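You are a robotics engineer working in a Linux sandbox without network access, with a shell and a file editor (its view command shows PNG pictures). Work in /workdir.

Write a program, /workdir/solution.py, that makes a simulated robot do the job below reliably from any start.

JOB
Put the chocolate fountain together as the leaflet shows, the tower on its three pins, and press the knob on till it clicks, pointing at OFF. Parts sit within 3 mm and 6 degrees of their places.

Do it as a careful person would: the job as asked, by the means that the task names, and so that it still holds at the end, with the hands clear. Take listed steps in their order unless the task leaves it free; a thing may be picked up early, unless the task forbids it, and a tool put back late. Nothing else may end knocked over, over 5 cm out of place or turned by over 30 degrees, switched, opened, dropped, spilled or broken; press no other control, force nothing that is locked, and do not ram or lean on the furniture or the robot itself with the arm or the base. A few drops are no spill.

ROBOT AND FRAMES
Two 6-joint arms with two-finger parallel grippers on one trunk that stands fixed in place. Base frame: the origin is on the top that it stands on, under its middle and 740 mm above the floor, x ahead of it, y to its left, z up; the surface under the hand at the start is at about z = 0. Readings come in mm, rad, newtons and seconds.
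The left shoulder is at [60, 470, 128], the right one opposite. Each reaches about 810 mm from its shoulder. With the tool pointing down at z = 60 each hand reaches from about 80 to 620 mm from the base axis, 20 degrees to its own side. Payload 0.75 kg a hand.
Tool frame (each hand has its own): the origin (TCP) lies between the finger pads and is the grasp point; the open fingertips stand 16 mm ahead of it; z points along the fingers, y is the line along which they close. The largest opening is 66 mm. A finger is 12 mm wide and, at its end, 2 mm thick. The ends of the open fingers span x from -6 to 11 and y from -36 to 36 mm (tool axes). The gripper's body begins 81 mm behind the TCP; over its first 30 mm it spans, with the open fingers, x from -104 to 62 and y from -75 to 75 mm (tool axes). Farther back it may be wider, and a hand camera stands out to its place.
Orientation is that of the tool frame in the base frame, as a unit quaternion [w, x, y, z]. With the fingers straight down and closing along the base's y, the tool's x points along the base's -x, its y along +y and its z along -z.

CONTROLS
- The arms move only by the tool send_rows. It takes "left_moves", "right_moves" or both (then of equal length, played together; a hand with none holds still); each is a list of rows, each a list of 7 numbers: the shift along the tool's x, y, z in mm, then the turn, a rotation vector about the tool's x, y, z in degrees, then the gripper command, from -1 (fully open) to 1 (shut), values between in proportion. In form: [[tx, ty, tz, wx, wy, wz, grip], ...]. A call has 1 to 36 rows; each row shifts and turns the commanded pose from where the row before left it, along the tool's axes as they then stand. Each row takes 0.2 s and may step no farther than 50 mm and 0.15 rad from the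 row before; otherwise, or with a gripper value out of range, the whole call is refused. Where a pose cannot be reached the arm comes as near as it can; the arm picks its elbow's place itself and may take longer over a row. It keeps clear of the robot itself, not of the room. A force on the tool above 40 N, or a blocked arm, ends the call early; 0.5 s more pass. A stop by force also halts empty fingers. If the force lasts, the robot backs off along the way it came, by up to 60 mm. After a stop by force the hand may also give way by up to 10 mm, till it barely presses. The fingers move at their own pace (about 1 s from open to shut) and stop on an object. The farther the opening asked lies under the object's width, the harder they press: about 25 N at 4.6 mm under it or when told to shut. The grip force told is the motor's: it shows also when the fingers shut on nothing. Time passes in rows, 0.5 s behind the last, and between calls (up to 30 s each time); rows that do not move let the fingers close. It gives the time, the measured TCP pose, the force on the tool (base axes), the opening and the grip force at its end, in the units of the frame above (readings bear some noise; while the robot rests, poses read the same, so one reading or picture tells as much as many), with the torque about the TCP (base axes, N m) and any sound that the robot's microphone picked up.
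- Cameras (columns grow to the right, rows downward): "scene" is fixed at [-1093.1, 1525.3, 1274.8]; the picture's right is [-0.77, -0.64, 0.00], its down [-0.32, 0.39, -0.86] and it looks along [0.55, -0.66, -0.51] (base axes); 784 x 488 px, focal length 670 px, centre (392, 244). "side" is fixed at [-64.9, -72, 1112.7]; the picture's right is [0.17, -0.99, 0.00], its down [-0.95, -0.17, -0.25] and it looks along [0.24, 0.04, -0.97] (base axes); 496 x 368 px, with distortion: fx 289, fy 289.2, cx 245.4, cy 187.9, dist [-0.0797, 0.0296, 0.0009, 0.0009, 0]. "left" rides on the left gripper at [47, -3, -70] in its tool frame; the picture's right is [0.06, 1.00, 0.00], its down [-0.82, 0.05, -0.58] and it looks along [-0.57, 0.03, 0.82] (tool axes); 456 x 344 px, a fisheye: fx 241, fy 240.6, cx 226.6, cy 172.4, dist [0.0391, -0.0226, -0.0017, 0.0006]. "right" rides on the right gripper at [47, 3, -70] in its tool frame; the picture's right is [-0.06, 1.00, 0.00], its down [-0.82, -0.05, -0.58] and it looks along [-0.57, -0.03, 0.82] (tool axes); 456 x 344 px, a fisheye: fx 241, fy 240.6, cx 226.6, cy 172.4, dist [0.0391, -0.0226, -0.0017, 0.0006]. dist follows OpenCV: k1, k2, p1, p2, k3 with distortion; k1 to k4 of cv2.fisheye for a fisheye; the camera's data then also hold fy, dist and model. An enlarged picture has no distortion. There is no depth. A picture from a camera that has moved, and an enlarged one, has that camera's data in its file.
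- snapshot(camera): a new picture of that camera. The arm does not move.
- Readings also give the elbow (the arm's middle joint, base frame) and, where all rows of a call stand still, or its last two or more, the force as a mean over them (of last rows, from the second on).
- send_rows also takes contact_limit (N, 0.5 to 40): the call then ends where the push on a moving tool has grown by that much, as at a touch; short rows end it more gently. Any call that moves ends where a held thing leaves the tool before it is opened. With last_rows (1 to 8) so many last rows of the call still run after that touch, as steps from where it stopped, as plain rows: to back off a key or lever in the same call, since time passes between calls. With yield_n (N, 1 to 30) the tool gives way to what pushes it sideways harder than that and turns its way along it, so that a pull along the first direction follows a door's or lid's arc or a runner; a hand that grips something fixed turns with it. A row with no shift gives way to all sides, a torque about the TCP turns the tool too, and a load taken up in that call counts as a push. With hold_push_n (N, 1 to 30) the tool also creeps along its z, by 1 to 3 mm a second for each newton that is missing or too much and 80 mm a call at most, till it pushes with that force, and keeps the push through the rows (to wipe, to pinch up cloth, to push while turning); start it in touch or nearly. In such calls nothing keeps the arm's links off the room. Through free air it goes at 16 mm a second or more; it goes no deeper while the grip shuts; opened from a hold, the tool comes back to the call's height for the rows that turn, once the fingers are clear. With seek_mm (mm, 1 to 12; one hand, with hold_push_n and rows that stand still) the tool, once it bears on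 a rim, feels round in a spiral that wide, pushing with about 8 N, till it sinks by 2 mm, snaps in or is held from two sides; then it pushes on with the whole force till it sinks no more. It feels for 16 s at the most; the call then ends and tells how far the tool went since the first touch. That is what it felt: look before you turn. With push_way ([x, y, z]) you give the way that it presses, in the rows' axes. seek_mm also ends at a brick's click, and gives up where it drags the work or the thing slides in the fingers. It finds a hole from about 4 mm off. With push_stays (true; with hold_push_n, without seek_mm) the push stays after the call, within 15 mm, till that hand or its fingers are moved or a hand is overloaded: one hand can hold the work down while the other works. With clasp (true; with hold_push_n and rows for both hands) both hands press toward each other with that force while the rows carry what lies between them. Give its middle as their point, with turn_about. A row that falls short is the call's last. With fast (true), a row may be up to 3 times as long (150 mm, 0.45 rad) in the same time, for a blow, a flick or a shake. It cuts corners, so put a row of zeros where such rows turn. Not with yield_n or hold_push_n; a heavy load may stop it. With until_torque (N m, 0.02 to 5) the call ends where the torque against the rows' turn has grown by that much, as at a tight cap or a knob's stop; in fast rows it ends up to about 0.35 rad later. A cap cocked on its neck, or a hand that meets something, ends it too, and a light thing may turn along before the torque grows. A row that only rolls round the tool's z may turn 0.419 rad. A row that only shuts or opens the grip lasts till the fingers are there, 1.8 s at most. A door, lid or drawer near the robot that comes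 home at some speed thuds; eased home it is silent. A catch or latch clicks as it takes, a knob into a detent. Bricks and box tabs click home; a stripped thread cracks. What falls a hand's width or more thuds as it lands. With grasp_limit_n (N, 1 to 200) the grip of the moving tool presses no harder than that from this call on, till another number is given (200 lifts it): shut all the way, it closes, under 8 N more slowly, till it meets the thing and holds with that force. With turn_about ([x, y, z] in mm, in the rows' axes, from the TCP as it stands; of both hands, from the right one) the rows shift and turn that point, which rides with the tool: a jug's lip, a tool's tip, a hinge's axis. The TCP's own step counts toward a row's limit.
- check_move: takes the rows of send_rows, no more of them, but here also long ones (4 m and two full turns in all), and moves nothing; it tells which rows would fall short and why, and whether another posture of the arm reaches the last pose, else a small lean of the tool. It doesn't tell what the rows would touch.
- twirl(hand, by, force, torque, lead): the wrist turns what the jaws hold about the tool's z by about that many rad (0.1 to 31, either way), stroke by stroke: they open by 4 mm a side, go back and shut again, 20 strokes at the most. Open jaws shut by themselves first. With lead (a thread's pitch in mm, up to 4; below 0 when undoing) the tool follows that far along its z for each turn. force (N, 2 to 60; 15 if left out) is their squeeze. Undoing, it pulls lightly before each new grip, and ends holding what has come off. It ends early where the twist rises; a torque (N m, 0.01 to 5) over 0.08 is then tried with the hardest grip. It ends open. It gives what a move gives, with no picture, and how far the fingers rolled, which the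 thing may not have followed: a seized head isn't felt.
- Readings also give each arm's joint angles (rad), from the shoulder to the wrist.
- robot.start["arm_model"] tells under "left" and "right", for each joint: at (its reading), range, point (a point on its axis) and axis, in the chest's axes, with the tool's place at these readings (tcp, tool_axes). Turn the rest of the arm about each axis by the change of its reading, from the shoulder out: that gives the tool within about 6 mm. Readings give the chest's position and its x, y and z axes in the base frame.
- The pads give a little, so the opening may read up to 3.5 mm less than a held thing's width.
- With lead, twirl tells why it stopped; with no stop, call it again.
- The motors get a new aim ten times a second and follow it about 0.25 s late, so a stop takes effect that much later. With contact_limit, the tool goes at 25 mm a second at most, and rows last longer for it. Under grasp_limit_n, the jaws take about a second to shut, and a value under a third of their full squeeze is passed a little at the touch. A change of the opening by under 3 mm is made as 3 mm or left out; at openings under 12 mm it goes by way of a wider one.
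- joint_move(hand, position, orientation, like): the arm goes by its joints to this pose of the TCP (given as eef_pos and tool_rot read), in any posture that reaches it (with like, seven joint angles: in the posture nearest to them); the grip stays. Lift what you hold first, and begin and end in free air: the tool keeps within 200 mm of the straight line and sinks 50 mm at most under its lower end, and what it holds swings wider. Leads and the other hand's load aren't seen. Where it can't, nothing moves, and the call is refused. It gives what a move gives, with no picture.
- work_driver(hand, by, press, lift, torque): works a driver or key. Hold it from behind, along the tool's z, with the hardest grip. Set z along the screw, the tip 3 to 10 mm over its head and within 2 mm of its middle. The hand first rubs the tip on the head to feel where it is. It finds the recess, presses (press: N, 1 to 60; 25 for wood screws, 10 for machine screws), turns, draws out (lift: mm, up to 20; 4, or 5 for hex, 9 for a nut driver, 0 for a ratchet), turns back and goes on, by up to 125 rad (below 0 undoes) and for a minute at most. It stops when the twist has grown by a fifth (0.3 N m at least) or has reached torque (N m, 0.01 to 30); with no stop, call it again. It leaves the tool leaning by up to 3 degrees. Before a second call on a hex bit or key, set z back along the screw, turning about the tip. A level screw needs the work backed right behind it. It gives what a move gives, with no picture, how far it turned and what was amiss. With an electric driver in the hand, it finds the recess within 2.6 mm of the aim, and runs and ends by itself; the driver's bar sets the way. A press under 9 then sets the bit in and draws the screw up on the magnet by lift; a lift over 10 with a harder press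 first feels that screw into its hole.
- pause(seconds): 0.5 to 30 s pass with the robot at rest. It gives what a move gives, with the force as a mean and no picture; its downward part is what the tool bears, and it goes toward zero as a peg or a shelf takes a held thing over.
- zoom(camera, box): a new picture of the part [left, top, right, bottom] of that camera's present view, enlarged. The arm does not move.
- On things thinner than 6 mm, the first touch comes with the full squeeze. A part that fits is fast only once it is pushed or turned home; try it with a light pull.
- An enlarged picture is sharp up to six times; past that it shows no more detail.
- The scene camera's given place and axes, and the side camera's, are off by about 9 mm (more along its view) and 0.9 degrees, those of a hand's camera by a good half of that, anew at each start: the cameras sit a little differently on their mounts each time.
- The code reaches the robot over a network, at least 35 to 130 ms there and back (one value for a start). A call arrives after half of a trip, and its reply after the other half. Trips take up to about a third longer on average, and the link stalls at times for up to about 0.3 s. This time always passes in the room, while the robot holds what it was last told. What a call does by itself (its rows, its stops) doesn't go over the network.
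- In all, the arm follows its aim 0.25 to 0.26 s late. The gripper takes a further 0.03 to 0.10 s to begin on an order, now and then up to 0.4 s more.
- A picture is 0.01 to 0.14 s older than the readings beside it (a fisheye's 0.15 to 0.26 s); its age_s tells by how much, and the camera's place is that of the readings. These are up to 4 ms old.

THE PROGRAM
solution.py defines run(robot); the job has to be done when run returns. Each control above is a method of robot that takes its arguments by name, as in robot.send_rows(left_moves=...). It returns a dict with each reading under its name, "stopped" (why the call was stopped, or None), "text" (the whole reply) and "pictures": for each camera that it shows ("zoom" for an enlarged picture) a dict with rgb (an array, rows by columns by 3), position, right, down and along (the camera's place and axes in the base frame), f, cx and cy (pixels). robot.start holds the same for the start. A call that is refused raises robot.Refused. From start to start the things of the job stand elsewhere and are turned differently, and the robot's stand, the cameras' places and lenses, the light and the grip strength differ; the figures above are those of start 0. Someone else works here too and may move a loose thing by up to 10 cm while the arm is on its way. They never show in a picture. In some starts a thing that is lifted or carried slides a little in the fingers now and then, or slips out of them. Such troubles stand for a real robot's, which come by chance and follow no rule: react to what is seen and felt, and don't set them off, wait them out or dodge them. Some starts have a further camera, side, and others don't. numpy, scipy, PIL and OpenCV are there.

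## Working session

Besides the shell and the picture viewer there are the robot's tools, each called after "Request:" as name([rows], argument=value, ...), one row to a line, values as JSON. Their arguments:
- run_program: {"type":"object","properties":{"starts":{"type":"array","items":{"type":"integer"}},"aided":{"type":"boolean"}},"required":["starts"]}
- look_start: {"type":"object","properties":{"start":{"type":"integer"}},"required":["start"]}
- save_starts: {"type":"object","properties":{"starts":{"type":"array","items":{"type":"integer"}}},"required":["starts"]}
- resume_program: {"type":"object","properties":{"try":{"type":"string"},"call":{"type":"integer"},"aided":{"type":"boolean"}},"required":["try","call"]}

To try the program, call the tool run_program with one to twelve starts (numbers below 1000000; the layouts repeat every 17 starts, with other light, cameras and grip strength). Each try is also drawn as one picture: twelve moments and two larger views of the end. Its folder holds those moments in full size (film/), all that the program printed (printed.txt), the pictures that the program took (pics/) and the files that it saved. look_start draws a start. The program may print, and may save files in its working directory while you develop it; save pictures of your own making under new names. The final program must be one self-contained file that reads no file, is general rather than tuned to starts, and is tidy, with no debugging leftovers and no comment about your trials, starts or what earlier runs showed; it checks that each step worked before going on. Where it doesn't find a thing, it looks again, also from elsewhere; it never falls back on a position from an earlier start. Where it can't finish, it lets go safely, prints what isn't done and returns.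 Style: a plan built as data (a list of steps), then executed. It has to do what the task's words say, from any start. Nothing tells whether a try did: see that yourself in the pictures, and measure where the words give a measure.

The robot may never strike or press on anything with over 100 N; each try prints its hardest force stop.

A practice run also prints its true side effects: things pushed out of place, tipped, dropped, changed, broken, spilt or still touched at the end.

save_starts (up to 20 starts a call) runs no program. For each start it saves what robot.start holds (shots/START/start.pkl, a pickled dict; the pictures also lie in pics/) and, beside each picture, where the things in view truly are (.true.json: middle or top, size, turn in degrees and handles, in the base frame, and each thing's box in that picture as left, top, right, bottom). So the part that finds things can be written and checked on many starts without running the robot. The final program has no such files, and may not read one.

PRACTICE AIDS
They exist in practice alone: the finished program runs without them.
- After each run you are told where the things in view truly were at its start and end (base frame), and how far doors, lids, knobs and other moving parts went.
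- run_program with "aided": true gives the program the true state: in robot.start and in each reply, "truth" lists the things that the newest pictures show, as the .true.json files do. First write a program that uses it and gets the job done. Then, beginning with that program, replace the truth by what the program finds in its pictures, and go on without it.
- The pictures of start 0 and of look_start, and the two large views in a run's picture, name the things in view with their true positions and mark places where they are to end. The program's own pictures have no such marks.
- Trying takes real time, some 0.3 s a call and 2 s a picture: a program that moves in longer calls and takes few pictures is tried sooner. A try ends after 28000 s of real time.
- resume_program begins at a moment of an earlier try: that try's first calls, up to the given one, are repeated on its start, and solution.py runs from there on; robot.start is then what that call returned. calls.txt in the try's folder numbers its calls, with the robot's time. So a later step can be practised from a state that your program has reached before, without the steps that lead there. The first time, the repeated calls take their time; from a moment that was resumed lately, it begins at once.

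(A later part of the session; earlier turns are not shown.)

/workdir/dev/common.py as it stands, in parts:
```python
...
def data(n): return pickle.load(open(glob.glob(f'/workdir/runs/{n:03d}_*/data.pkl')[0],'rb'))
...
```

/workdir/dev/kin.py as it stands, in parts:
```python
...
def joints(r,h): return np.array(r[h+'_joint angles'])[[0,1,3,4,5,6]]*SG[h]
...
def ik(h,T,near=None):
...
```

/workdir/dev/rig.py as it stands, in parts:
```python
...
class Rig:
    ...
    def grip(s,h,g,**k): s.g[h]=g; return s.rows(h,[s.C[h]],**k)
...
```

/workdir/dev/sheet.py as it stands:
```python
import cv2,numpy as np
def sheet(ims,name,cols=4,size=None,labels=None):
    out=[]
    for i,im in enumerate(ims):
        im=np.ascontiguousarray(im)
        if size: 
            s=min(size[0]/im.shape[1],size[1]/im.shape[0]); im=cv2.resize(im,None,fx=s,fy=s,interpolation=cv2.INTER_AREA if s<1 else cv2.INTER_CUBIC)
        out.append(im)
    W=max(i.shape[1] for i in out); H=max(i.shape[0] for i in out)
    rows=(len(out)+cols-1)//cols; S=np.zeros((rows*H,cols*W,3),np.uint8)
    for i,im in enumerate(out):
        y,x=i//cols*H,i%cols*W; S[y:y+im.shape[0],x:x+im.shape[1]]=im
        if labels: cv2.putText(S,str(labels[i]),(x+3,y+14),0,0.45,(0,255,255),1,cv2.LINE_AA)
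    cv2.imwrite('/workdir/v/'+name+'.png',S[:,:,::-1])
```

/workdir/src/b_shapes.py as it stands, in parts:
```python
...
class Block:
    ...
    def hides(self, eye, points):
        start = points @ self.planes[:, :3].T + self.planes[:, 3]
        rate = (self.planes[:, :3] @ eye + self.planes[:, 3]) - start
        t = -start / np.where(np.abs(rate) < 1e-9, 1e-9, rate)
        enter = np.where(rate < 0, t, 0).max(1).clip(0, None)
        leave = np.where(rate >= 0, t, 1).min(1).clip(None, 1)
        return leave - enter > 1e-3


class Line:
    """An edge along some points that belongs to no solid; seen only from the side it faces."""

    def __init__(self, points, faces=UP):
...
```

```bash
cd /workdir && cat runs/009_start3/printed.txt | sed 's/the arm would meet the robot.s/MEET/' | awk '$1=="left"' | cut -c1-110
```

```text
left 30 0 0 0 16 [160.   0.  30.] MEET body 11.0
left 30 0 90 0 16 [160.   0.  30.] MEET body 11.0
left 30 0 -90 0 16 [160.   0.  30.] MEET body 10.0
left 30 0 0 35 17 [150.   0.  30.] MEET body 10.0
left 30 35 0 0 15 [139.26  97.51  30.  ] MEET body 9.0
left 30 35 90 0 15 [139.26  97.51  30.  ] MEET body 9.0
left 30 35 -90 0 15 [139.26  97.51  30.  ] MEET body 8.0
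left 30 35 0 35 16 [131.06  91.77  30.  ] MEET body 5.0
left 30 70 0 0 6 [ 88.93 244.32  30.  ] MEET body 31.0
left 30 70 90 0 6 [ 88.93 244.32  30.  ] MEET body 31.0
left 30 70 -90 0 6 [ 88.93 244.32  30.  ] MEET body 30.0
left 30 70 0 35 8 [ 82.08 225.53  30.  ] MEET body 3.0
left 30 100 0 0 4 [118.61 206.77 113.55] MEET body 6.0
left 30 100 90 0 4 [118.61 206.77 113.55] MEET body 6.0
left 30 100 -90 0 4 [118.61 206.77 113.55] MEET body 4.0
left 30 100 0 35 4 [177.18 200.45 123.28] MEET body 47.0
left 130 0 0 0 16 [160.   0. 130.] MEET body 11.0
left 130 0 90 0 16 [160.   0. 130.] MEET body 11.0
left 130 0 -90 0 16 [160.   0. 130.] MEET body 11.0
left 130 0 0 35 17 [150.   0. 130.] MEET body 12.0
left 130 35 0 0 15 [139.26  97.51 130.  ] MEET body 10.0
left 130 35 90 0 15 [139.26  97.51 130.  ] MEET body 10.0
left 130 35 -90 0 15 [139.26  97.51 130.  ] MEET body 11.0
left 130 35 0 35 16 [131.06  91.77 130.  ] MEET body 6.0
left 130 70 0 0 6 [ 88.93 244.32 130.  ] MEET body 28.0
left 130 70 90 0 6 [ 88.93 244.32 130.  ] MEET body 28.0
left 130 70 -90 0 6 [ 88.93 244.32 130.  ] MEET body 28.0
left 130 70 0 35 8 [ 82.08 225.53 130.  ] MEET body 10.0
left 130 100 0 0 4 [114.45 225.43 185.7 ] MEET body 6.0
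left 130 100 90 0 4 [114.45 225.43 185.7 ] MEET body 6.0
left 130 100 -90 0 4 [114.45 225.43 185.7 ] MEET body 4.0
left 130 100 0 35 4 [122.94 228.27 184.62] MEET body 37.0
left 230 0 0 0 16 [160.   0. 230.] MEET body 12.0
left 230 0 90 0 16 [160.   0. 230.] MEET body 12.0
left 230 0 -90 0 16 [160.   0. 230.] MEET body 12.0
left 230 0 0 35 17 [150.   0. 230.] MEET body 12.0
left 230 35 0 0 15 [139.26  97.51 230.  ] MEET body 12.0
left 230 35 90 0 15 [139.26  97.51 230.  ] MEET body 12.0
left 230 35 -90 0 15 [139.26  97.51 230.  ] MEET body 11.0
left 230 35 0 35 16 [131.06  91.77 230.  ] MEET body 7.0
left 230 70 0 0 6 [ 88.93 244.32 230.  ] MEET body 27.0
left 230 70 90 0 6 [ 88.93 244.32 230.  ] MEET body 27.0
left 230 70 -90 0 6 [ 88.93 244.32 230.  ] MEET body 26.0
left 230 70 0 35 8 [ 82.08 225.53 230.  ] MEET body 11.0
left 230 100 0 0 4 [112.36 234.84 253.1 ] MEET body 7.0
left 230 100 90 0 4 [112.36 234.84 253.1 ] MEET body 7.0
left 230 100 -90 0 4 [112.36 234.84 253.1 ] MEET body 5.0
left 230 100 0 35 4 [114.8  236.93 252.37] MEET body 35.0
left 330 0 0 35 16 [160.   0. 330.] MEET body 3.0
left 330 35 0 0 15 [139.26  97.51 330.  ] MEET body 12.0
left 330 35 90 0 15 [139.26  97.51 330.  ] MEET body 12.0
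left 330 35 -90 0 15 [139.26  97.51 330.  ] MEET body 12.0
left 330 35 0 35 16 [131.06  91.77 330.  ] MEET body 8.0
left 330 70 0 0 6 [ 88.93 244.32 330.  ] MEET body 27.0
left 330 70 90 0 6 [ 88.93 244.32 330.  ] MEET body 27.0
left 330 70 -90 0 6 [ 88.93 244.32 330.  ] MEET body 27.0
left 330 70 0 35 8 [ 82.08 225.53 330.  ] MEET body 13.0
left 330 100 0 0 4 [111.96 236.63 320.01] MEET body 7.0
left 330 100 90 0 4 [111.96 236.63 320.01] MEET body 8.0
left 330 100 -90 0 4 [111.96 236.63 320.01] MEET body 6.0
left 330 100 0 35 4 [112.46 236.63 317.73] MEET body 36.0
```

```bash
cd /workdir/dev && python - <<'EOF'
from common import *
import kin
D=data(9)
for h in ('left','right'):
  v=[]
  for hh,T,why,short,P in D:
    if hh!=h or 'body' not in why: continue
    d=np.linalg.norm(T[:3,3]-P[:3,3]); qa,qb=kin.ik(h,P),kin.ik(h,T)
    if qa is None or qb is None: continue
    f=1-short/d; v.append((qa+(qb-qa)*f)[0])
  print(h,np.round(v,3).tolist())
print(set(x[2] for x in D))
EOF
```

```text
left [-1.339, -1.339, -1.341, -1.342, -1.339, -1.339, -1.342, -1.339, -1.34, -1.34, -1.344, -1.352, -1.332, -1.332, -1.339, -1.328, -1.339, -1.339, -1.339, -1.336, -1.337, -1.337, -1.334, -1.335, -1.336, -1.336, -1.336, -1.322, -1.329, -1.329, -1.337, -1.328, -1.337, -1.337, -1.337, -1.336, -1.332, -1.332, -1.334, -1.332, -1.328, -1.328, -1.332, -1.318, -1.323, -1.323, -1.331, -1.322, -1.334, -1.332, -1.332, -1.332, -1.328, -1.326, -1.326, -1.326, -1.31, -1.322, -1.318, -1.327, -1.316]
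right [1.337, 1.339, 1.337, 1.339, 1.339, 1.339, 1.339, 1.339, 1.34, 1.344, 1.34, 1.348, 1.329, 1.339, 1.329, 1.328, 1.337, 1.337, 1.337, 1.336, 1.332, 1.337, 1.332, 1.339, 1.332, 1.332, 1.332, 1.327, 1.325, 1.333, 1.325, 1.324, 1.335, 1.333, 1.335, 1.334, 1.329, 1.332, 1.329, 1.325, 1.319, 1.328, 1.319, 1.314, 1.319, 1.323, 1.319, 1.318, 1.326, 1.327, 1.327, 1.327, 1.318, 1.317, 1.321, 1.317, 1.298, 1.314, 1.322, 1.314, 1.307]
{"the arm would meet the robot's body"}
```

```bash
cd /workdir
cat > src/a_geometry.py <<'EOF'
from collections import namedtuple
from itertools import product

import cv2
import numpy as np
from scipy.linalg import block_diag
from scipy.spatial import ConvexHull
from scipy.spatial.transform import Rotation

# ----------------------------------------------------------------------------------------------
# Poses: 4 x 4 matrices, millimetres and radians
# ----------------------------------------------------------------------------------------------

UP = np.array([0.0, 0.0, 1.0])
norm = np.linalg.norm
inv = np.linalg.inv
rad = np.radians


def rot(vector):
    return cv2.Rodrigues(np.asarray(vector, float).reshape(3))[0]


def rotvec(matrix):
    return Rotation.from_matrix(matrix[:3, :3]).as_rotvec()


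def rot_x(a):
    c, s = np.cos(a), np.sin(a)
    return np.array([[1, 0, 0], [0, c, -s], [0, s, c]])


def rot_y(a):
    c, s = np.cos(a), np.sin(a)
    return np.array([[c, 0, s], [0, 1, 0], [-s, 0, c]])


def rot_z(a):
    c, s = np.cos(a), np.sin(a)
    return np.array([[c, -s, 0], [s, c, 0], [0, 0, 1]])


def frame(position=(0, 0, 0), axes=np.eye(3)):
    pose = np.eye(4)
    pose[:3, :3] = axes
    pose[:3, 3] = position
    return pose


def upright(position, yaw=0.0):
    return frame(position, rot_z(yaw))


def nudge(six):
    """The pose of a shift and a rotation vector."""
    return frame(six[:3], rot(six[3:]))


def six_of(pose):
    return np.concatenate([pose[:3, 3], rotvec(pose)])


def adjoint(pose):
    """Carries a small shift and turn from a pose's own frame into the outer one."""
    axes = pose[:3, :3]
    return np.block([[axes, np.cross(pose[:3, 3], axes.T).T], [np.zeros((3, 3)), axes]])


def spread_of(shift, turn):
    """A covariance from standard deviations in mm and degrees, one or three of each."""
    return np.diag(np.concatenate([np.ones(3) * shift, np.ones(3) * rad(turn)]) ** 2)


def apply(pose, points):
    return np.asarray(points, float) @ pose[:3, :3].T + pose[:3, 3]


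def shifted(pose, shift):
    return frame(pose[:3, 3] + shift, pose[:3, :3])


def unit(v):
    return v / (norm(v, axis=-1, keepdims=True) + 1e-12)


def wrap(angle, period=2 * np.pi):
    return (angle + period / 2) % period - period / 2


def heading(v):
    return np.arctan2(v[1], v[0])


def yaw_of(pose):
    return np.arctan2(pose[1, 0] - pose[0, 1], pose[0, 0] + pose[1, 1])


def lean_of(pose):
    return np.arccos(np.clip(pose[2, 2], -1, 1))


def polar(radius, angle, z=0.0):
    return np.array([radius * np.cos(angle), radius * np.sin(angle), z])


def around(count):
    return np.arange(count) * 2 * np.pi / count
EOF
python - <<'EOF'
s=open('/workdir/src/b_shapes.py').read()
s=s.replace('''        return leave - enter > 1e-3
''','''        return leave - enter > 1e-3

    def distance(self, points):
        """At least how far the points lie outside."""
        return (points @ self.planes[:, :3].T + self.planes[:, 3]).max(-1)
''')
open('/workdir/src/b_shapes.py','w').write(s)
EOF
cat > src/e_arm.py <<'EOF'
# ----------------------------------------------------------------------------------------------
# An arm's links, in a frame at its shoulder
# ----------------------------------------------------------------------------------------------

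SIDES = ("left", "right")
OTHER = {"left": "right", "right": "left"}
UPPER_ARM, FOREARM, HAND = np.array([60.0, 0.0, 300.0]), 299.7, 199.7
JOINTS_LOW = np.array([-1.29, -1.2, 0.45, -2.7, 0.2, -2.9])     # clear of stops, body and singular postures
JOINTS_HIGH = np.array([1.29, 1.17, 2.7, 2.7, 2.13, 2.9])
JOINT_LEVERS = np.array([450.0, 450.0, 400.0, 150.0, 200.0, 60.0])
FULLY_OPEN = 65.9


def links(joints):
    """The joints' axes, a point on each, and the tool's pose."""
    waist = rot_z(joints[0])
    elbow = waist @ rot_y(joints[1]) @ UPPER_ARM
    forearm = waist @ rot_y(joints[1] + joints[2] - np.pi / 2)
    wrist = elbow + FOREARM * forearm[:, 0]
    bent = forearm @ rot_x(joints[3]) @ rot_y(joints[4])
    tool = bent @ rot_x(joints[5]) @ rot_y(np.pi / 2)
    axes = np.array([UP, waist[:, 1], waist[:, 1], forearm[:, 0], bent[:, 1], bent[:, 0]])
    points = np.array([0 * UP, 0 * UP, elbow, wrist, wrist, wrist])
    return axes, points, frame(wrist + HAND * tool[:, 2], tool)


def solve_joints(tool):
    """The joints for a tool pose, elbow up and wrist bent forward; out of reach the arm is straight."""
    wrist = tool[:3, 3] - HAND * tool[:3, 2]
    upper = norm(UPPER_ARM)
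    far = np.clip(norm(wrist), 50, upper + FOREARM - 1e-6)
    rise = np.arctan2(wrist[2], np.hypot(wrist[0], wrist[1]))
    waist = heading(wrist)
    shoulder = np.arctan2(UPPER_ARM[2], UPPER_ARM[0]) - rise - np.arccos((upper ** 2 + far ** 2 - FOREARM ** 2) / (2 * upper * far))
    pitch = np.arccos((FOREARM ** 2 + far ** 2 - upper ** 2) / (2 * FOREARM * far)) - rise
    w = (rot_z(waist) @ rot_y(pitch)).T @ tool[:3, :3] @ rot_y(-np.pi / 2)
    return np.array([waist, shoulder, pitch - shoulder + np.pi / 2,
                     np.arctan2(w[1, 0], -w[2, 0]), np.arccos(np.clip(w[0, 0], -1, 1)), np.arctan2(w[0, 1], w[0, 2])])


def strain(joints):
    """How awkward a posture is; infinite beyond the joints' limits."""
    room = np.minimum(joints - JOINTS_LOW, JOINTS_HIGH - joints)
    return np.inf if room.min() < 0 else (np.exp(-room / 0.15).sum() + 0.1 * joints[3] ** 2 + 0.05 * joints[5] ** 2)


def pointing(azimuth, tilt):
    """Tool axes with the fingers leaning from straight down toward an azimuth, and closing level."""
    return rot_z(azimuth) @ rot_y(np.pi - tilt)


def finger_balls(gap):
    """Small balls (x, y, z, radius) along the fingers' edges, in the tool's frame."""
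    depths = [15, 6, -4, -15, -26, -38, -50, -63, -76]
    sections = [np.interp(depths, [-76, -45, -26, 16], edge) for edge in
                ([-28, -28, -15, 0.8], [22, 30, 17, 8.8], [5, 5, 5, 0.8], [23, 23, 19, 0.8])]
    return np.array([(x, side * (gap / 2 + y), z, 1.0) for z, x0, x1, y0, y1 in zip(depths, *sections)
                     for x in (x0, x1) for y in (y0, y1) for side in (-1, 1)])


HAND_BALLS = np.array([*((0, y, -100, 23) for y in range(-57, 58, 19)), (48, 0, -82, 20), (30, 0, -98, 20),
                       (-45, 0, -118, 26), (-80, -12, -128, 30), (-80, 12, -128, 30),
                       (0, 0, -135, 40), (0, 0, -168, 38), (0, 0, -200, 42)], float)


def arm_balls(shoulder, joints, tool_balls):
    """Balls that hold the arm, followed by those that ride with its tool, in the base frame."""
    _, points, tool = links(joints)
    elbow, wrist = points[2], points[3]
    centres = np.vstack([np.outer([0.3, 0.55, 0.8, 1], elbow), elbow + np.outer(np.arange(1, 6) / 6, wrist - elbow),
                         apply(tool, tool_balls[:, :3])])
    return np.column_stack([apply(shoulder, centres), np.concatenate([[50, 40, 45, 55, 50, 45, 38, 38, 38], tool_balls[:, 3]])])
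EOF
cat > src/f_world.py <<'EOF'
# ----------------------------------------------------------------------------------------------
# What is known of the world: a tree of poses with one Kalman filter over all their errors
# ----------------------------------------------------------------------------------------------

JOINT_ERRORS = np.diag(rad([0.8, 0.6, 0.7, 2.0, 1.2, 2.2]) ** 2)
FOOT_ERROR = spread_of(2.5, 0.25)
MOUNT_ERROR = spread_of(4.5, 0.5)
WOBBLE = spread_of(0.6, 0.15)       # what no calibration explains; it changes as the joints move
WOBBLE_RANGE = 0.6
FIT_ERROR = spread_of(0.08, 0.05)


class World:
    """Each name has a pose in its parent's frame (None is the base frame) and six errors in its own."""

    def __init__(self):
        self.parent, self.local, self.slot = {}, {}, {}
        self.spread = np.zeros((0, 0))
        self.joints, self.joint_errors = {}, {}

    def add_arm(self, side, shoulder, joints, mount):
        self.joints[side], self.joint_errors[side] = joints, np.zeros(6)
        self.put(side + " shoulder", None, frame(shoulder), FOOT_ERROR)
        self.put(side + " joints", side + " shoulder", np.eye(4), JOINT_ERRORS)
        self.put(side, side + " joints", np.eye(4), WOBBLE)
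        self.put(side + " camera", side, mount, MOUNT_ERROR)

    def put(self, name, parent, local, spread):
        """Sets a pose anew, forgetting all that was known of it."""
        if name not in self.slot:
            self.slot[name] = slice(len(self.spread), len(self.spread) + 6)
            self.spread = block_diag(self.spread, spread)
        slot = self.slot[name]
        self.spread[slot], self.spread[:, slot] = 0, 0
        self.spread[slot, slot] = spread
        self.parent[name], self.local[name] = parent, local

    def loosen(self, name, spread):
        self.spread[self.slot[name], self.slot[name]] += spread

    def trace(self, name):
        """A pose in the base frame, and how it moves with each of the errors."""
        if name is None:
            return np.eye(4), np.zeros((6, len(self.spread)))
        pose, rates = self.trace(self.parent[name])
        if name.endswith(" joints"):
            side = name.split()[0]
            axes, points, tool = links(self.joints[side] + self.joint_errors[side])
            rates[:, self.slot[name]] = adjoint(pose) @ np.hstack([np.cross(points, axes), axes]).T
            return pose @ tool, rates
        pose = pose @ self.local[name]
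        rates[:, self.slot[name]] = adjoint(pose)
        return pose, rates

    def relate(self, name, seen_from):
        (pose, rates), (origin, origin_rates) = self.trace(name), self.trace(seen_from)
        return inv(origin) @ pose, adjoint(inv(pose)) @ (rates - origin_rates)

    def pose(self, name, seen_from=None):
        return self.relate(name, seen_from)[0]

    def doubt(self, name, seen_from=None):
        rates = self.relate(name, seen_from)[1]
        return rates @ self.spread @ rates.T

    def hang(self, name, parent):
        """From now on the thing moves with another parent."""
        local, rates = self.relate(name, parent)
        change = np.eye(len(self.spread))
        change[self.slot[name]] = rates
        self.spread = change @ self.spread @ change.T
        self.parent[name], self.local[name] = parent, local

    def move_arm(self, side, joints):
        kept = np.exp(-norm(joints - self.joints[side]) / WOBBLE_RANGE)
        slot = self.slot[side]
        self.spread[slot] *= kept
        self.spread[:, slot] *= kept
        self.loosen(side, (1 - kept ** 2) * WOBBLE)
        self.local[side] = nudge(kept * six_of(self.local[side]))
        self.joints[side] = joints

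    def learn(self, name, seen_from, pose, information, pull=np.zeros(6)):
        """Takes in a measured pose with its information matrix and the pull that was left on it."""
        expected, rates = self.relate(name, seen_from)
        shared = self.spread @ rates.T
        gain = shared @ inv(information @ (rates @ shared + FIT_ERROR) + np.eye(6))
        change = gain @ (information @ six_of(inv(expected) @ pose) + pull)
        self.spread -= gain @ information @ shared.T
        self.spread = (self.spread + self.spread.T) / 2
        for each, slot in self.slot.items():
            if each.endswith(" joints"):
                self.joint_errors[each.split()[0]] += change[slot]
            else:
                self.local[each] = self.local[each] @ nudge(change[slot])

    def joints_for(self, side, tool):
        """The joint readings at which the tool truly has this pose."""
        return solve_joints(inv(self.local[side + " shoulder"]) @ tool @ inv(self.local[side])) - self.joint_errors[side]

    def balls(self, side, joints, tool_balls):
        return arm_balls(self.local[side + " shoulder"], joints + self.joint_errors[side], tool_balls)
EOF
cat > src/g_motion.py <<'EOF'
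# ----------------------------------------------------------------------------------------------
# Moving the arms. Their joints are soft and stick, so each is led by what it would lag.
# ----------------------------------------------------------------------------------------------

OPEN, SHUT = -1.0, 1.0
ROWS_PER_CALL = 36


class Trouble(Exception):
    """Something did not go as planned."""


def read_pose(reply, side):
    w, x, y, z = reply[side + "_tool_rot"]
    return frame(reply[side + "_eef_pos"], Rotation.from_quat([x, y, z, w]).as_matrix())


def expected_lag(joints):
    """How far the joints sag from their command, and how wide their friction's dead band is."""
    load = np.hypot(*links(joints)[1][3, :2]) / 500
    return rad([0, 1.3 * load - 0.45, 0.15, 0, 0, 0]), rad([0.15, 0.5 + 0.5 * load, 0.4, 0.15, 0.25, 0.2])


class Arms:
    """Sends joint paths as rows and keeps the world's joint readings up to date."""

    def __init__(self, robot, world):
        self.robot, self.world, self.reply = robot, world, robot.start
        self.aim, self.shoulder = {}, {}
        self.grip = dict.fromkeys(SIDES, OPEN)
        self.extra_lead = {side: np.zeros((2, 6)) for side in SIDES}
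        self.aim_unsure = set()
        for side in SIDES:
            picture, tool = robot.start["pictures"][side], read_pose(robot.start, side)
            shoulder = np.add(robot.start["chest position"], robot.start["arm_model"][side]["point"][1])
            axes = Rotation.from_matrix(np.column_stack([picture[k] for k in ("right", "down", "along")])).as_matrix()
            self.aim[side], self.shoulder[side] = tool, frame(shoulder)
            world.add_arm(side, shoulder, self.read_joints(side), inv(tool) @ frame(picture["position"], axes))

    def read_joints(self, side):
        return solve_joints(inv(self.shoulder[side]) @ read_pose(self.reply, side))

    def gap(self, side):
        return self.reply[side + "_finger_gap"]

    def take(self, reply):
        if "left_eef_pos" in reply:
            self.reply = reply
            for side in SIDES:
                self.world.move_arm(side, self.read_joints(side))
        return reply

    def command(self, side, joints, ways):
        """The pose to command so that joints moving in these ways (-1, 0, 1) come to these readings."""
        sag, band = expected_lag(joints)
        down, up = self.extra_lead[side]
        lead = (up + down) / 2 - sag + ways * np.maximum(band + (up - down) / 2, 0)
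        return self.shoulder[side] @ links(joints + lead)[2]

    def send(self, side, poses, **options):
        rows = []
        for pose in poses:
            step = six_of(inv(self.aim[side]) @ pose)
            parts = int(max(norm(step[:3]) / 48, norm(step[3:]) / 0.145)) + 1
            for k in range(parts):
                step = six_of(inv(self.aim[side]) @ pose) / (parts - k)
                self.aim[side] = self.aim[side] @ nudge(step)
                rows.append([*step[:3].tolist(), *np.degrees(step[3:]).tolist(), self.grip[side]])
        for first in range(0, len(rows), ROWS_PER_CALL):
            reply = self.take(self.robot.send_rows(**{side + "_moves": rows[first:first + ROWS_PER_CALL]}, **options))
            cut_short = reply["stopped"] or next((key for key in reply if "out of reach" in key), None)
            if cut_short:
                self.aim[side] = read_pose(reply, side)
                self.aim_unsure.add(side)
                raise Trouble(f"the {side} arm stopped short: {cut_short}")

    def follow(self, side, path, learning=0.8):
        """Goes through joint readings, one to a row, and then eases the lead off."""
        path = np.vstack([self.world.joints[side], path])
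        needed = np.abs(path - path[0]).max(0) * JOINT_LEVERS > 0.15
        ways = np.sign(np.diff(path, axis=0)) * needed
        rows = [(path[0], ways[0]), *zip(path[1:], ways), (path[-1], ways[-1]), (path[-1], np.zeros(6))]
        self.send(side, [self.command(side, *row) for row in rows])
        missed = np.clip(path[-1] - self.world.joints[side], -0.01, 0.01) * learning * [1, 1, 1, 0.5, 0.6, 0.5]
        self.extra_lead[side] += missed * np.array([ways[-1] < 0, ways[-1] > 0])

    def swing(self, side, stops, pace):
        """Goes by straight lines of the joints through some stops, at up to so many mm a row."""
        stops = np.vstack([self.world.joints[side], stops])
        run = np.concatenate([[0], np.cumsum(norm(np.diff(stops, axis=0) * [450, 450, 400, 280, 280, 280], axis=1) + 1e-6)])
        count = int(1.4 * run[-1] / pace) + 3
        speed = np.minimum(1, np.sin((np.arange(count) + 0.5) / count * np.pi) * 1.5)
        reached = np.cumsum(speed) / speed.sum() * run[-1]
        self.extra_lead[side] *= 0.6
        self.follow(side, np.column_stack([np.interp(reached, run, column) for column in stops.T]), 0.4)

    def glide(self, side, goal, pace=6.0, learning=0.8):
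        """Takes the tool along a straight line to a true pose, at so many mm a row."""
        start = self.world.pose(side)
        step = six_of(inv(start) @ goal)
        count = int(max(norm(step[:3]), 200 * norm(step[3:])) / pace) + 1
        shares = np.concatenate([np.arange(1, count), [count - 0.25] * (count > 1), [count]]) / count
        path = np.array([self.world.joints_for(side, start @ nudge(share * step)) for share in shares])
        if (path < JOINTS_LOW - 0.04).any() or (path > JOINTS_HIGH + 0.04).any():
            raise Trouble(f"the {side} arm cannot reach along its line")
        self.follow(side, path, learning)

    def miss(self, side, goal, point):
        """How far a point that rides with the tool is from where the goal would put it."""
        return apply(goal, point) - apply(self.world.pose(side), point)

    def trim(self, side, goal, point=TIP, within=0.4, tries=6):
        """Glides to a pose again and again till a point of the tool is there."""
        for _ in range(tries):
            if norm(self.miss(side, goal, point) * [1, 1, 0.4]) < within and norm(rotvec(inv(goal) @ self.world.pose(side))) < 0.015:
                return
            self.glide(side, goal)

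    def set_grip(self, side, grip):
        self.grip[side] = grip
        self.send(side, [self.aim[side]] * 3)

    def regain_aim(self, side):
        """After a stop the commanded pose is not known exactly; a move by the joints sets it anew."""
        if side in self.aim_unsure:
            pose = read_pose(self.reply, side)
            x, y, z, w = Rotation.from_matrix(pose[:3, :3]).as_quat().tolist()
            self.take(self.robot.joint_move(hand=side, position=pose[:3, 3].tolist(), orientation=[w, x, y, z],
                                            like=self.reply[side + "_joint angles"]))
            self.aim[side] = pose
            self.aim_unsure.remove(side)
EOF
cat > build.py <<'EOF'
import glob,sys
parts=[open(f).read().strip('\n') for f in sorted(glob.glob('/workdir/src/[a-y]_*.py'))]
extra=[open(f).read().strip('\n') for f in sys.argv[1:]]
open('/workdir/solution.py','w').write('\n\n\n'.join(parts+extra)+'\n')
EOF
cat > dev/p1.py <<'EOF'
def run(robot):
    np.set_printoptions(precision=2,suppress=True,linewidth=200)
    W=World(); A=Arms(robot,W); h='left'; rng=np.random.default_rng(1)
    A.swing('right',[W.joints_for('right',frame([300,-470,260],pointing(0,0.1)))],35)
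    for P,az,tilt,pt in (([380,180,390],-35,40,[0,0,0]),([330,230,250],-60,30,[0,0,0]),([300,0,220],-50,35,[0,0,0])):
        T=frame(P,pointing(rad(az),rad(tilt))); pt=apply(inv(T),np.array(P)-[0,0,100]); 
        A.swing(h,[W.joints_for(h,T)],35); print('swing',W.joints[h],A.miss(h,T,TIP))
        for k in range(4):
            G=shifted(T,rng.normal(0,1.5,3)); out=[]
            for i in range(5):
                A.glide(h,G); out.append(A.miss(h,G,pt))
            print(' trim',*out)
        out=[]
        for dz in (5,10,15,25,45,65,85,90,95,100):
            H=shifted(G,-dz*UP); A.glide(h,H,pace=3); out.append(A.miss(h,H,pt))
        print(' down',*out); print(np.degrees(A.extra_lead[h]))
        a=W.pose(h); A.take(robot.pause(seconds=4)); print(' creep',A.miss(h,a,pt))
        a=W.pose(h); A.aim_unsure.add(h); A.regain_aim(h); print(' regain',A.miss(h,a,pt)); A.send(h,[A.aim[h]]);  print(' regain',A.miss(h,a,pt))
    r=robot.snapshot(camera='left'); print(list(r))
EOF
python build.py dev/p1.py
```

```text
(no output)
```

Request:
run_program(starts=[8,21])

```text
start 8: the program ran to its end; ended at 190 s after 104 calls; force stops 0; side effects: none; picture: runs/010_start8/film.png
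truly, at the start (base frame, mm): fountain basin middle [297.0, 272.0, 17.0], turned -6.0 degrees; fountain auger middle [454.0, 179.0, 92.0], turned -90.0 degrees; fountain tower middle [584.0, 180.0, 83.0], turned -122.0 degrees; large fountain tier middle [246.0, -159.0, 19.0], turned -12.0 degrees; middle fountain tier middle [395.0, -212.0, 17.0], turned -98.0 degrees; small fountain tier middle [136.0, -335.0, 15.0], turned 138.0 degrees; fountain crown middle [451.0, -333.0, 14.0], turned -25.0 degrees; fountain knob middle [108.0, 145.0, 9.0], turned -96.0 degrees; fountain base middle [323.0, 0.0, 45.0], turned -90.0 degrees; auger stand middle [454.0, 179.0, 13.0], turned -90.0 degrees; leaflet middle [622.0, -271.0, 133.0], turned -94.0 degrees
truly, at the end (base frame, mm): fountain basin middle [297.0, 272.0, 17.0], turned -6.0 degrees; fountain auger middle [454.0, 179.0, 92.0], turned -90.0 degrees; fountain tower middle [584.0, 180.0, 83.0], turned -122.0 degrees; large fountain tier middle [246.0, -159.0, 19.0], turned -12.0 degrees; middle fountain tier middle [395.0, -212.0, 17.0], turned -98.0 degrees; small fountain tier middle [136.0, -335.0, 15.0], turned 138.0 degrees; fountain crown middle [451.0, -333.0, 14.0], turned -25.0 degrees; fountain knob middle [108.0, 145.0, 9.0], turned -96.0 degrees; fountain base middle [323.0, 0.0, 45.0], turned -90.0 degrees; auger stand middle [454.0, 179.0, 13.0], turned -90.0 degrees; leaflet middle [622.0, -271.0, 133.0], turned -94.0 degrees
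2]
 trim [ 2.18 -1.74 -0.91] [ 1.45 -0.96  1.49] [-1.07  0.22 -1.61] [2.53 0.73 0.29] [ 0.27  0.24 -1.11]
 trim [-0.5  -0.74 -1.13] [ 1.25 -1.51 -1.33] [ 0.34 -0.41 -1.03] [ 0.36  0.25 -0.83] [-0.37  0.34  2.17]
 trim [-0.16 -0.07  0.85] [1.39 1.6  0.35] [ 1.08  1.8  -1.35] [-0.06 -0.07  0.75] [0.52 0.48 1.84]
 trim [-0.26 -0.03  1.02] [0.21 0.17 0.62] [-0.81 -1.   -0.68] [ 1.02  1.32 -1.38] [-0.38 -0.18 -0.98]
 down [-1.32 -1.01 -0.68] [-0.12  0.39 -1.58] [-0.06  0.09  0.42] [0.62 0.93 0.22] [ 0.26 -1.66 -0.18] [-0.02  0.79 -1.38] [ 0.28  1.19 -0.78] [1.29 1.76 0.62] [-0.21 -1.    0.42] [0.18 0.6  0.02]
[[-0.09  0.27  0.01  0.26 -0.19 -0.15]
 [-0.17  0.47  0.25  0.49 -0.21 -0.18]]
 creep [-0.02 -0.27 -0.3 ]
 regain [-0.14 -0.21  0.2 ]
 regain [ 0.03 -0.23  0.6 ]
swing [-0.61 -0.29  1.91 -0.24  1.07  0.5 ] [-0.54  0.13  7.07]
 trim [-0.97 -0.81  4.87] [-0.51 -0.79  1.97] [0.03 0.   0.78] [-0.24  0.1   0.98] [ 1.14 -1.34  6.55]
 trim [-0.55  0.95 -1.04] [-0.24  0.7   0.96] [ 0.9  -1.16  1.76] [-0.61 -0.12  1.16] [-0.51 -1.68 -0.24]
 trim [1.23 0.46 0.71] [ 0.23 -0.03  0.31] [-1.17  0.52  0.01] [ 0.47 -0.99 -0.49] [-0.11  0.14 -0.69]
 trim [0.61 0.61 0.21] [-0.05 -0.38 -0.19] [ 0.22 -0.01 -0.19] [-0.01 -0.39 -0.19] [0.89 0.06 1.41]
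 down [-1.39  0.93 -0.99] [ 0.99 -0.27  0.61] [-0.19  0.53 -1.39] [ 1.16 -1.44  0.61] [-1.25  0.69 -0.39] [-0.98 -1.01 -0.69] [ 0.04  1.1  -0.59] [ 0.72 -0.32  0.91] [-0.75  0.22 -0.79] [-0.13 -1.69  1.01]
[[ 0.38 -0.56 -0.12 -0.54 -0.04 -0.04]
 [ 0.09 -0.67  0.02  0.02 -0.05  0.69]]
 creep [-0.2   0.13 -1.  ]
 regain [ 0.1 -0.1  0.1]
 regain [ 0.27 -0.08  0.3 ]
swing [-1.16  0.2   1.46  0.21  0.91 -0.37] [-0.84 -1.64  2.65]
 trim [-1.88 -0.87  0.64] [ 0.95 -0.67  3.64] [-0.11 -1.5   2.84] [0.35 0.11 0.64] [ 0.75 -0.31  0.44]
 trim [-0.33  0.41  2.53] [ 1.07 -0.37  2.22] [-0.83 -0.16 -0.57] [ 0.92  0.33 -0.57] [ 1.23 -1.14  1.52]
 trim [ 0.01  0.56 -0.87] [ 0.22 -0.17 -0.57] [-0.52 -0.04 -0.87] [-0.09 -0.42  1.23] [1.21 1.96 0.43]
 trim [-0.11  0.04 -1.51] [ 0.04  0.28 -1.11] [-0.07 -0.65  0.29] [-0.05 -0.61  0.39] [-0.81  0.09 -0.31]
 down [-0.02 -0.24 -0.91] [-0.45  0.23 -1.31] [-0.46  0.43  0.19] [-0.89  1.04 -0.51] [0.21 0.67 0.39] [ 0.03 -1.05 -0.81] [ 1.13 -0.12 -0.71] [ 0.12 -0.8   0.29] [-0.35 -1.29  0.19] [0.59 0.04 0.29]
[[ 0.09 -0.84 -0.08  0.32 -0.17  0.3 ]
 [-0.06 -0.42 -0.24 -0.25 -0.34 -0.15]]
 creep [-0.12  0.07 -0.  ]
 regain [-0.03 -0.65  1.8 ]
 regain [ 0.07 -0.75  2.3 ]
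['stopped', 'text', 'taken', 'pictures']

start 21: the program ran to its end; ended at 197 s after 105 calls; force stops 0; side effects: none; picture: runs/010_start21/film.png
truly, at the start (base frame, mm): fountain basin middle [282.0, 432.0, 17.0], turned -32.0 degrees; fountain auger middle [577.0, 204.0, 92.0], turned -92.0 degrees; fountain tower middle [674.0, 424.0, 83.0], turned -24.0 degrees; large fountain tier middle [305.0, -65.0, 19.0], turned -7.0 degrees; middle fountain tier middle [456.0, -13.0, 17.0], turned 86.0 degrees; small fountain tier middle [343.0, -207.0, 15.0], turned 37.0 degrees; fountain crown middle [492.0, -183.0, 14.0], turned -151.0 degrees; fountain knob middle [579.0, 322.0, 9.0], turned 177.0 degrees; fountain base middle [373.0, 150.0, 45.0], turned -90.0 degrees; leaflet middle [662.0, -108.0, 133.0], turned -87.0 degrees; auger stand middle [577.0, 204.0, 13.0], turned -92.0 degrees
truly, at the end (base frame, mm): fountain basin middle [282.0, 432.0, 17.0], turned -32.0 degrees; fountain auger middle [577.0, 204.0, 92.0], turned -92.0 degrees; fountain tower middle [674.0, 424.0, 83.0], turned -24.0 degrees; large fountain tier middle [305.0, -65.0, 19.0], turned -7.0 degrees; middle fountain tier middle [456.0, -13.0, 17.0], turned 86.0 degrees; small fountain tier middle [343.0, -207.0, 15.0], turned 37.0 degrees; fountain crown middle [492.0, -183.0, 14.0], turned -151.0 degrees; fountain knob middle [579.0, 322.0, 9.0], turned 177.0 degrees; fountain base middle [373.0, 150.0, 45.0], turned -90.0 degrees; auger stand middle [577.0, 204.0, 13.0], turned -92.0 degrees; leaflet middle [662.0, -108.0, 133.0], turned -87.0 degrees
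5 -1.2 ]
 trim [ 0.91  1.11 -0.2 ] [-0.83 -0.51  0.5 ] [-0.93 -0.91  0.2 ] [-0.37 -0.44  0.29] [-0.15 -0.28  0.29]
 trim [0.05 1.19 1.77] [-0.33  1.25  0.47] [-0.56 -1.97 -0.63] [ 0.45 -1.31 -0.43] [ 0.17 -0.34 -0.13]
 trim [ 1.06 -0.3   0.85] [-1.03 -1.61 -0.05] [0.72 0.36 0.05] [ 0.18 -0.15  0.05] [-1.34 -0.72 -0.65]
 trim [ 0.95 -1.41 -0.78] [-0.17  1.16 -1.78] [-0.    0.25 -0.08] [0.4  0.55 0.02] [ 0.21 -1.23  0.22]
 down [-1.07  0.71  0.42] [ 0.8  -0.45 -1.48] [ 0.18  0.4  -1.48] [-1.64 -1.31  0.92] [0.96 0.33 2.52] [-0.43  0.04  0.72] [ 0.23  1.07 -1.48] [-1.31 -0.2   0.82] [0.49 0.4  0.92] [-0.83 -0.26 -0.18]
[[ 0.31 -0.23  0.43 -0.55  0.19  0.23]
 [ 0.15  0.11 -0.3  -0.39 -0.2   0.39]]
 creep [ 0.66 -0.23  0.6 ]
 regain [0.67 0.09 0.8 ]
 regain [0.67 0.09 1.2 ]
swing [-0.61 -0.29  1.9  -0.25  1.07  0.51] [-0.87  1.05  4.12]
 trim [-0.01 -1.62  3.57] [ 0.97 -0.71  1.17] [ 0.91  0.66 -0.92] [ 0.68 -0.35  3.67] [ 0.23 -0.06  0.78]
 trim [ 1.27 -1.13  1.56] [0.64 0.47 0.96] [0.56 0.8  0.16] [0.2  0.05 0.26] [ 0.17  0.08 -0.04]
 trim [ 0.84 -0.65  0.31] [ 0.38 -0.02  0.51] [-1.31 -0.01 -0.39] [-0.26 -0.65 -0.29] [0.73 0.15 0.01]
 trim [-0.59  0.93 -0.89] [ 0.32 -0.01 -0.09] [-0.5  -1.03  0.51] [ 0.32  0.69 -0.29] [-0.42  0.85 -0.69]
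 down [-0.16 -0.56 -0.09] [-0.58 -1.21  0.71] [ 1.46 -1.43  1.31] [ 0.16 -0.05  0.11] [ 0.14  0.63 -1.69] [-1.   -0.93  0.11] [-0.86 -0.08  0.11] [ 0.09 -0.77 -0.19] [ 0.61  0.44 -0.09] [-0.58 -0.74 -0.19]
[[-0.1  -0.61 -0.16 -0.17 -0.38 -0.1 ]
 [-0.16 -0.37 -0.1  -0.15 -0.13 -0.06]]
 creep [ 0.   0.4 -0.5]
 regain [-0.1  -0.37  0.1 ]
 regain [ 0.   -0.37  0.4 ]
swing [-1.16  0.2   1.46  0.21  0.9  -0.37] [ 0.49 -0.08  2.54]
 trim [ 1.64  2.14 -0.16] [ 1.39 -1.09  1.94] [0.78 0.39 0.54] [-0.36 -0.5   0.24] [0.54 1.21 1.04]
 trim [0.16 1.31 2.33] [-0.58 -1.05  1.92] [-0.16 -0.31  0.33] [ 0.39 -0.18  0.83] [ 0.13 -0.37  0.33]
 trim [ 1.12 -0.21  0.73] [-0.84  0.87 -1.07] [-0.86 -1.16 -0.57] [-0.18 -0.48  0.13] [ 0.28  1.   -0.27]
 trim [-1.81  1.04 -0.61] [1.19 0.24 0.19] [ 0.47 -0.64  1.09] [ 0.27  0.52 -0.51] [ 1.11 -0.52  1.49]
 down [-1.39  0.16 -1.11] [ 0.29 -0.27 -0.61] [0.71 0.27 0.19] [-0.62  0.13 -1.11] [-0.07 -1.02  1.19] [ 0.11 -0.23 -1.71] [ 1.01 -0.6   0.89] [-0.61 -0.07 -0.81] [-0.87  0.28  2.29] [-0.97 -0.22 -1.81]
[[-0.14 -0.89  0.06  0.13 -0.25 -0.41]
 [-0.07 -0.43 -0.08  0.28 -0.27 -0.05]]
 creep [0.13 0.08 0.1 ]
 regain [ 0.76 -1.36  2.3 ]
 regain [ 0.76 -1.46  2.7 ]
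['stopped', 'text', 'taken', 'pictures']
```

```bash
cd /workdir && cat runs/010_start8/printed.txt | cut -c1-260
```

```text
swing [-0.78 -0.12  1.31  0.11  1.26 -0.17] [ 0.69 -2.33 -1.92]
 trim [ 2.18 -1.74 -0.91] [ 1.45 -0.96  1.49] [-1.07  0.22 -1.61] [2.53 0.73 0.29] [ 0.27  0.24 -1.11]
 trim [-0.5  -0.74 -1.13] [ 1.25 -1.51 -1.33] [ 0.34 -0.41 -1.03] [ 0.36  0.25 -0.83] [-0.37  0.34  2.17]
 trim [-0.16 -0.07  0.85] [1.39 1.6  0.35] [ 1.08  1.8  -1.35] [-0.06 -0.07  0.75] [0.52 0.48 1.84]
 trim [-0.26 -0.03  1.02] [0.21 0.17 0.62] [-0.81 -1.   -0.68] [ 1.02  1.32 -1.38] [-0.38 -0.18 -0.98]
 down [-1.32 -1.01 -0.68] [-0.12  0.39 -1.58] [-0.06  0.09  0.42] [0.62 0.93 0.22] [ 0.26 -1.66 -0.18] [-0.02  0.79 -1.38] [ 0.28  1.19 -0.78] [1.29 1.76 0.62] [-0.21 -1.    0.42] [0.18 0.6  0.02]
[[-0.09  0.27  0.01  0.26 -0.19 -0.15]
 [-0.17  0.47  0.25  0.49 -0.21 -0.18]]
 creep [-0.02 -0.27 -0.3 ]
 regain [-0.14 -0.21  0.2 ]
 regain [ 0.03 -0.23  0.6 ]
swing [-0.61 -0.29  1.91 -0.24  1.07  0.5 ] [-0.54  0.13  7.07]
 trim [-0.97 -0.81  4.87] [-0.51 -0.79  1.97] [0.03 0.   0.78] [-0.24  0.1   0.98] [ 1.14 -1.34  6.55]
 trim [-0.55  0.95 -1.04] [-0.24  0.7   0.96] [ 0.9  -1.16  1.76] [-0.61 -0.12  1.16] [-0.51 -1.68 -0.24]
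 trim [1.23 0.46 0.71] [ 0.23 -0.03  0.31] [-1.17  0.52  0.01] [ 0.47 -0.99 -0.49] [-0.11  0.14 -0.69]
 trim [0.61 0.61 0.21] [-0.05 -0.38 -0.19] [ 0.22 -0.01 -0.19] [-0.01 -0.39 -0.19] [0.89 0.06 1.41]
 down [-1.39  0.93 -0.99] [ 0.99 -0.27  0.61] [-0.19  0.53 -1.39] [ 1.16 -1.44  0.61] [-1.25  0.69 -0.39] [-0.98 -1.01 -0.69] [ 0.04  1.1  -0.59] [ 0.72 -0.32  0.91] [-0.75  0.22 -0.79] [-0.13 -1.69  1.01]
[[ 0.38 -0.56 -0.12 -0.54 -0.04 -0.04]
 [ 0.09 -0.67  0.02  0.02 -0.05  0.69]]
 creep [-0.2   0.13 -1.  ]
 regain [ 0.1 -0.1  0.1]
 regain [ 0.27 -0.08  0.3 ]
swing [-1.16  0.2   1.46  0.21  0.91 -0.37] [-0.84 -1.64  2.65]
 trim [-1.88 -0.87  0.64] [ 0.95 -0.67  3.64] [-0.11 -1.5   2.84] [0.35 0.11 0.64] [ 0.75 -0.31  0.44]
 trim [-0.33  0.41  2.53] [ 1.07 -0.37  2.22] [-0.83 -0.16 -0.57] [ 0.92  0.33 -0.57] [ 1.23 -1.14  1.52]
 trim [ 0.01  0.56 -0.87] [ 0.22 -0.17 -0.57] [-0.52 -0.04 -0.87] [-0.09 -0.42  1.23] [1.21 1.96 0.43]
 trim [-0.11  0.04 -1.51] [ 0.04  0.28 -1.11] [-0.07 -0.65  0.29] [-0.05 -0.61  0.39] [-0.81  0.09 -0.31]
 down [-0.02 -0.24 -0.91] [-0.45  0.23 -1.31] [-0.46  0.43  0.19] [-0.89  1.04 -0.51] [0.21 0.67 0.39] [ 0.03 -1.05 -0.81] [ 1.13 -0.12 -0.71] [ 0.12 -0.8   0.29] [-0.35 -1.29  0.19] [0.59 0.04 0.29]
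[[ 0.09 -0.84 -0.08  0.32 -0.17  0.3 ]
 [-0.06 -0.42 -0.24 -0.25 -0.34 -0.15]]
 creep [-0.12  0.07 -0.  ]
 regain [-0.03 -0.65  1.8 ]
 regain [ 0.07 -0.75  2.3 ]
['stopped', 'text', 'taken', 'pictures']
```

```bash
cd /workdir && cat > dev/p1.py <<'EOF'
def run(robot):
    np.set_printoptions(precision=2,suppress=True,linewidth=200)
    W=World(); A=Arms(robot,W); h='left'; rng=np.random.default_rng(1)
    A.swing('right',[W.joints_for('right',frame([300,-470,260],pointing(0,0.1)))],35)
    T=frame([330,200,300],pointing(rad(-50),rad(35)))
    A.swing(h,[W.joints_for(h,T)],35); A.aim_unsure.add(h); A.regain_aim(h)
    q=W.joints_for(h,T); S=A.shoulder[h]
    d=rad([1,3,2,2,2,2])
    def go(qs): A.send(h,[S@links(x)[2] for x in qs])
    def rep(name,f,n=8):
        E=[]
        for i in range(n):
            g=f(); e=W.joints[h]-g; E.append(np.r_[np.degrees(e),links(W.joints[h])[2][:3,3]-links(g)[2][:3,3]])
        E=np.array(E); print(name,'mean',E.mean(0),'\n      std',E.std(0))
    def move(shares,jit=0,sign=1):
        def f():
            g=q+rng.normal(0,jit,6); go([g-sign*d*s for s in [0.5,1,1]]); go([g-sign*d*s for s in shares]); return g
        return f
    rep('same 4 rows',move([.75,.5,.25,0]))
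    rep('jit 4 rows',move([.75,.5,.25,0],0.004))
    rep('jit 4 rows back',move([.75,.5,.25,0],0.004,-1))
    rep('jit 1 row',move([0],0.004))
    rep('jit eased',move([.75,.5,.25,.12,.06,.03,0],0.004))
    rep('jit slow',move(list(np.arange(19,-1,-1)/20),0.004))
    rep('jit very slow',move([.75,.5,.25]+list(np.arange(15,-1,-1)/80),0.004))
    def dither():
        g=q+rng.normal(0,0.004,6); b=rad([.2,1,.5,.25,.35,.25]); go([g+b*a for a in np.repeat([2,-1.7,1.45,-1.2,1,-.8,.6,-.4,0],2)]); return g
    rep('dither',dither)
EOF
python build.py dev/p1.py
```

```text
(no output)
```

Request:
run_program(starts=[8])

```text
start 8: the program ran to its end; ended at 242 s after 123 calls; force stops 0; side effects: none; picture: runs/011_start8/film.png
truly, at the start (base frame, mm): fountain basin middle [297.0, 272.0, 17.0], turned -6.0 degrees; fountain auger middle [454.0, 179.0, 92.0], turned -90.0 degrees; fountain tower middle [584.0, 180.0, 83.0], turned -122.0 degrees; large fountain tier middle [246.0, -159.0, 19.0], turned -12.0 degrees; middle fountain tier middle [395.0, -212.0, 17.0], turned -98.0 degrees; small fountain tier middle [136.0, -335.0, 15.0], turned 138.0 degrees; fountain crown middle [451.0, -333.0, 14.0], turned -25.0 degrees; fountain knob middle [108.0, 145.0, 9.0], turned -96.0 degrees; fountain base middle [323.0, 0.0, 45.0], turned -90.0 degrees; auger stand middle [454.0, 179.0, 13.0], turned -90.0 degrees; leaflet middle [622.0, -271.0, 133.0], turned -94.0 degrees
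truly, at the end (base frame, mm): fountain basin middle [297.0, 272.0, 17.0], turned -6.0 degrees; fountain auger middle [454.0, 179.0, 92.0], turned -90.0 degrees; fountain tower middle [584.0, 180.0, 83.0], turned -122.0 degrees; large fountain tier middle [246.0, -159.0, 19.0], turned -12.0 degrees; middle fountain tier middle [395.0, -212.0, 17.0], turned -98.0 degrees; small fountain tier middle [136.0, -335.0, 15.0], turned 138.0 degrees; fountain crown middle [451.0, -333.0, 14.0], turned -25.0 degrees; fountain knob middle [108.0, 145.0, 9.0], turned -96.0 degrees; auger stand middle [454.0, 179.0, 13.0], turned -90.0 degrees; fountain base middle [323.0, 0.0, 45.0], turned -90.0 degrees; leaflet middle [622.0, -271.0, 133.0], turned -94.0 degrees
same 4 rows mean [-0.21 -0.15  0.05 -0.15 -0.12 -0.22 -1.44 -1.15  0.96] 
      std [0.14 0.12 0.19 0.17 0.14 0.2  0.53 0.46 0.85]
jit 4 rows mean [-0.16 -0.18  0.09 -0.04 -0.25 -0.14 -0.84 -0.79  1.03] 
      std [0.12 0.13 0.22 0.16 0.23 0.17 0.6  0.48 0.67]
jit 4 rows back mean [  0.21   1.65   0.85   0.03   0.5    0.53   1.89   0.22 -18.05] 
      std [0.09 0.09 0.11 0.17 0.17 0.16 0.48 0.32 0.36]
jit 1 row mean [-0.11 -0.24 -0.02 -0.34 -0.23  0.1  -1.22 -1.24  2.26] 
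      std [0.23 0.14 0.22 0.24 0.15 0.29 0.79 0.89 1.09]
jit eased mean [-0.13 -0.07 -0.08 -0.1   0.12 -0.12 -1.1  -0.61  0.84] 
      std [0.08 0.08 0.07 0.16 0.12 0.14 0.29 0.3  0.66]
jit slow mean [ 0.04  0.01 -0.6  -0.07  0.78  0.08 -0.66  0.54  2.71] 
      std [0.07 0.15 0.35 0.17 0.36 0.18 0.5  0.35 1.01]
jit very slow mean [ 0.53  0.35 -1.12 -0.18  1.28  0.33  1.92  2.04  3.26] 
      std [0.33 0.17 0.07 0.23 0.13 0.33 1.57 0.75 0.87]
dither mean [ 0.99  1.33 -0.86 -0.42  1.41  0.86  5.    2.34 -5.37] 
      std [0.06 0.08 0.14 0.07 0.14 0.13 0.52 0.31 0.89]
```

```bash
cd /workdir && python - <<'EOF'
s=open('dev/p1.py').read()
s=s.replace("E=np.array(E); print(name,'mean',E.mean(0),'\\n      std',E.std(0))","E=np.array(E); print(name,'mean',E.mean(0),'\\n      std',E.std(0)); print(E if name in ('same 4 rows','jit very slow') else '')")
s=s.replace("    rep('jit 4 rows back',move([.75,.5,.25,0],0.004,-1))\n    rep('jit 1 row',move([0],0.004))\n","")
open('dev/p1.py','w').write(s)
s=open('src/g_motion.py').read()
s=s.replace('''                step = six_of(inv(self.aim[side]) @ pose) / (parts - k)
                self.aim[side] = self.aim[side] @ nudge(step)
                rows.append([*step[:3].tolist(), *np.degrees(step[3:]).tolist(), self.grip[side]])''','''                row = np.round(six_of(inv(self.aim[side]) @ pose) / (parts - k) * ROW_UNITS, 1)
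                self.aim[side] = self.aim[side] @ nudge(row / ROW_UNITS)
                rows.append([*row.tolist(), self.grip[side]])''').replace("ROWS_PER_CALL = 36","ROWS_PER_CALL = 36\nROW_UNITS = np.repeat([1, 180 / np.pi], 3)")
open('src/g_motion.py','w').write(s)
EOF
python build.py dev/p1.py
```

```text
(no output)
```

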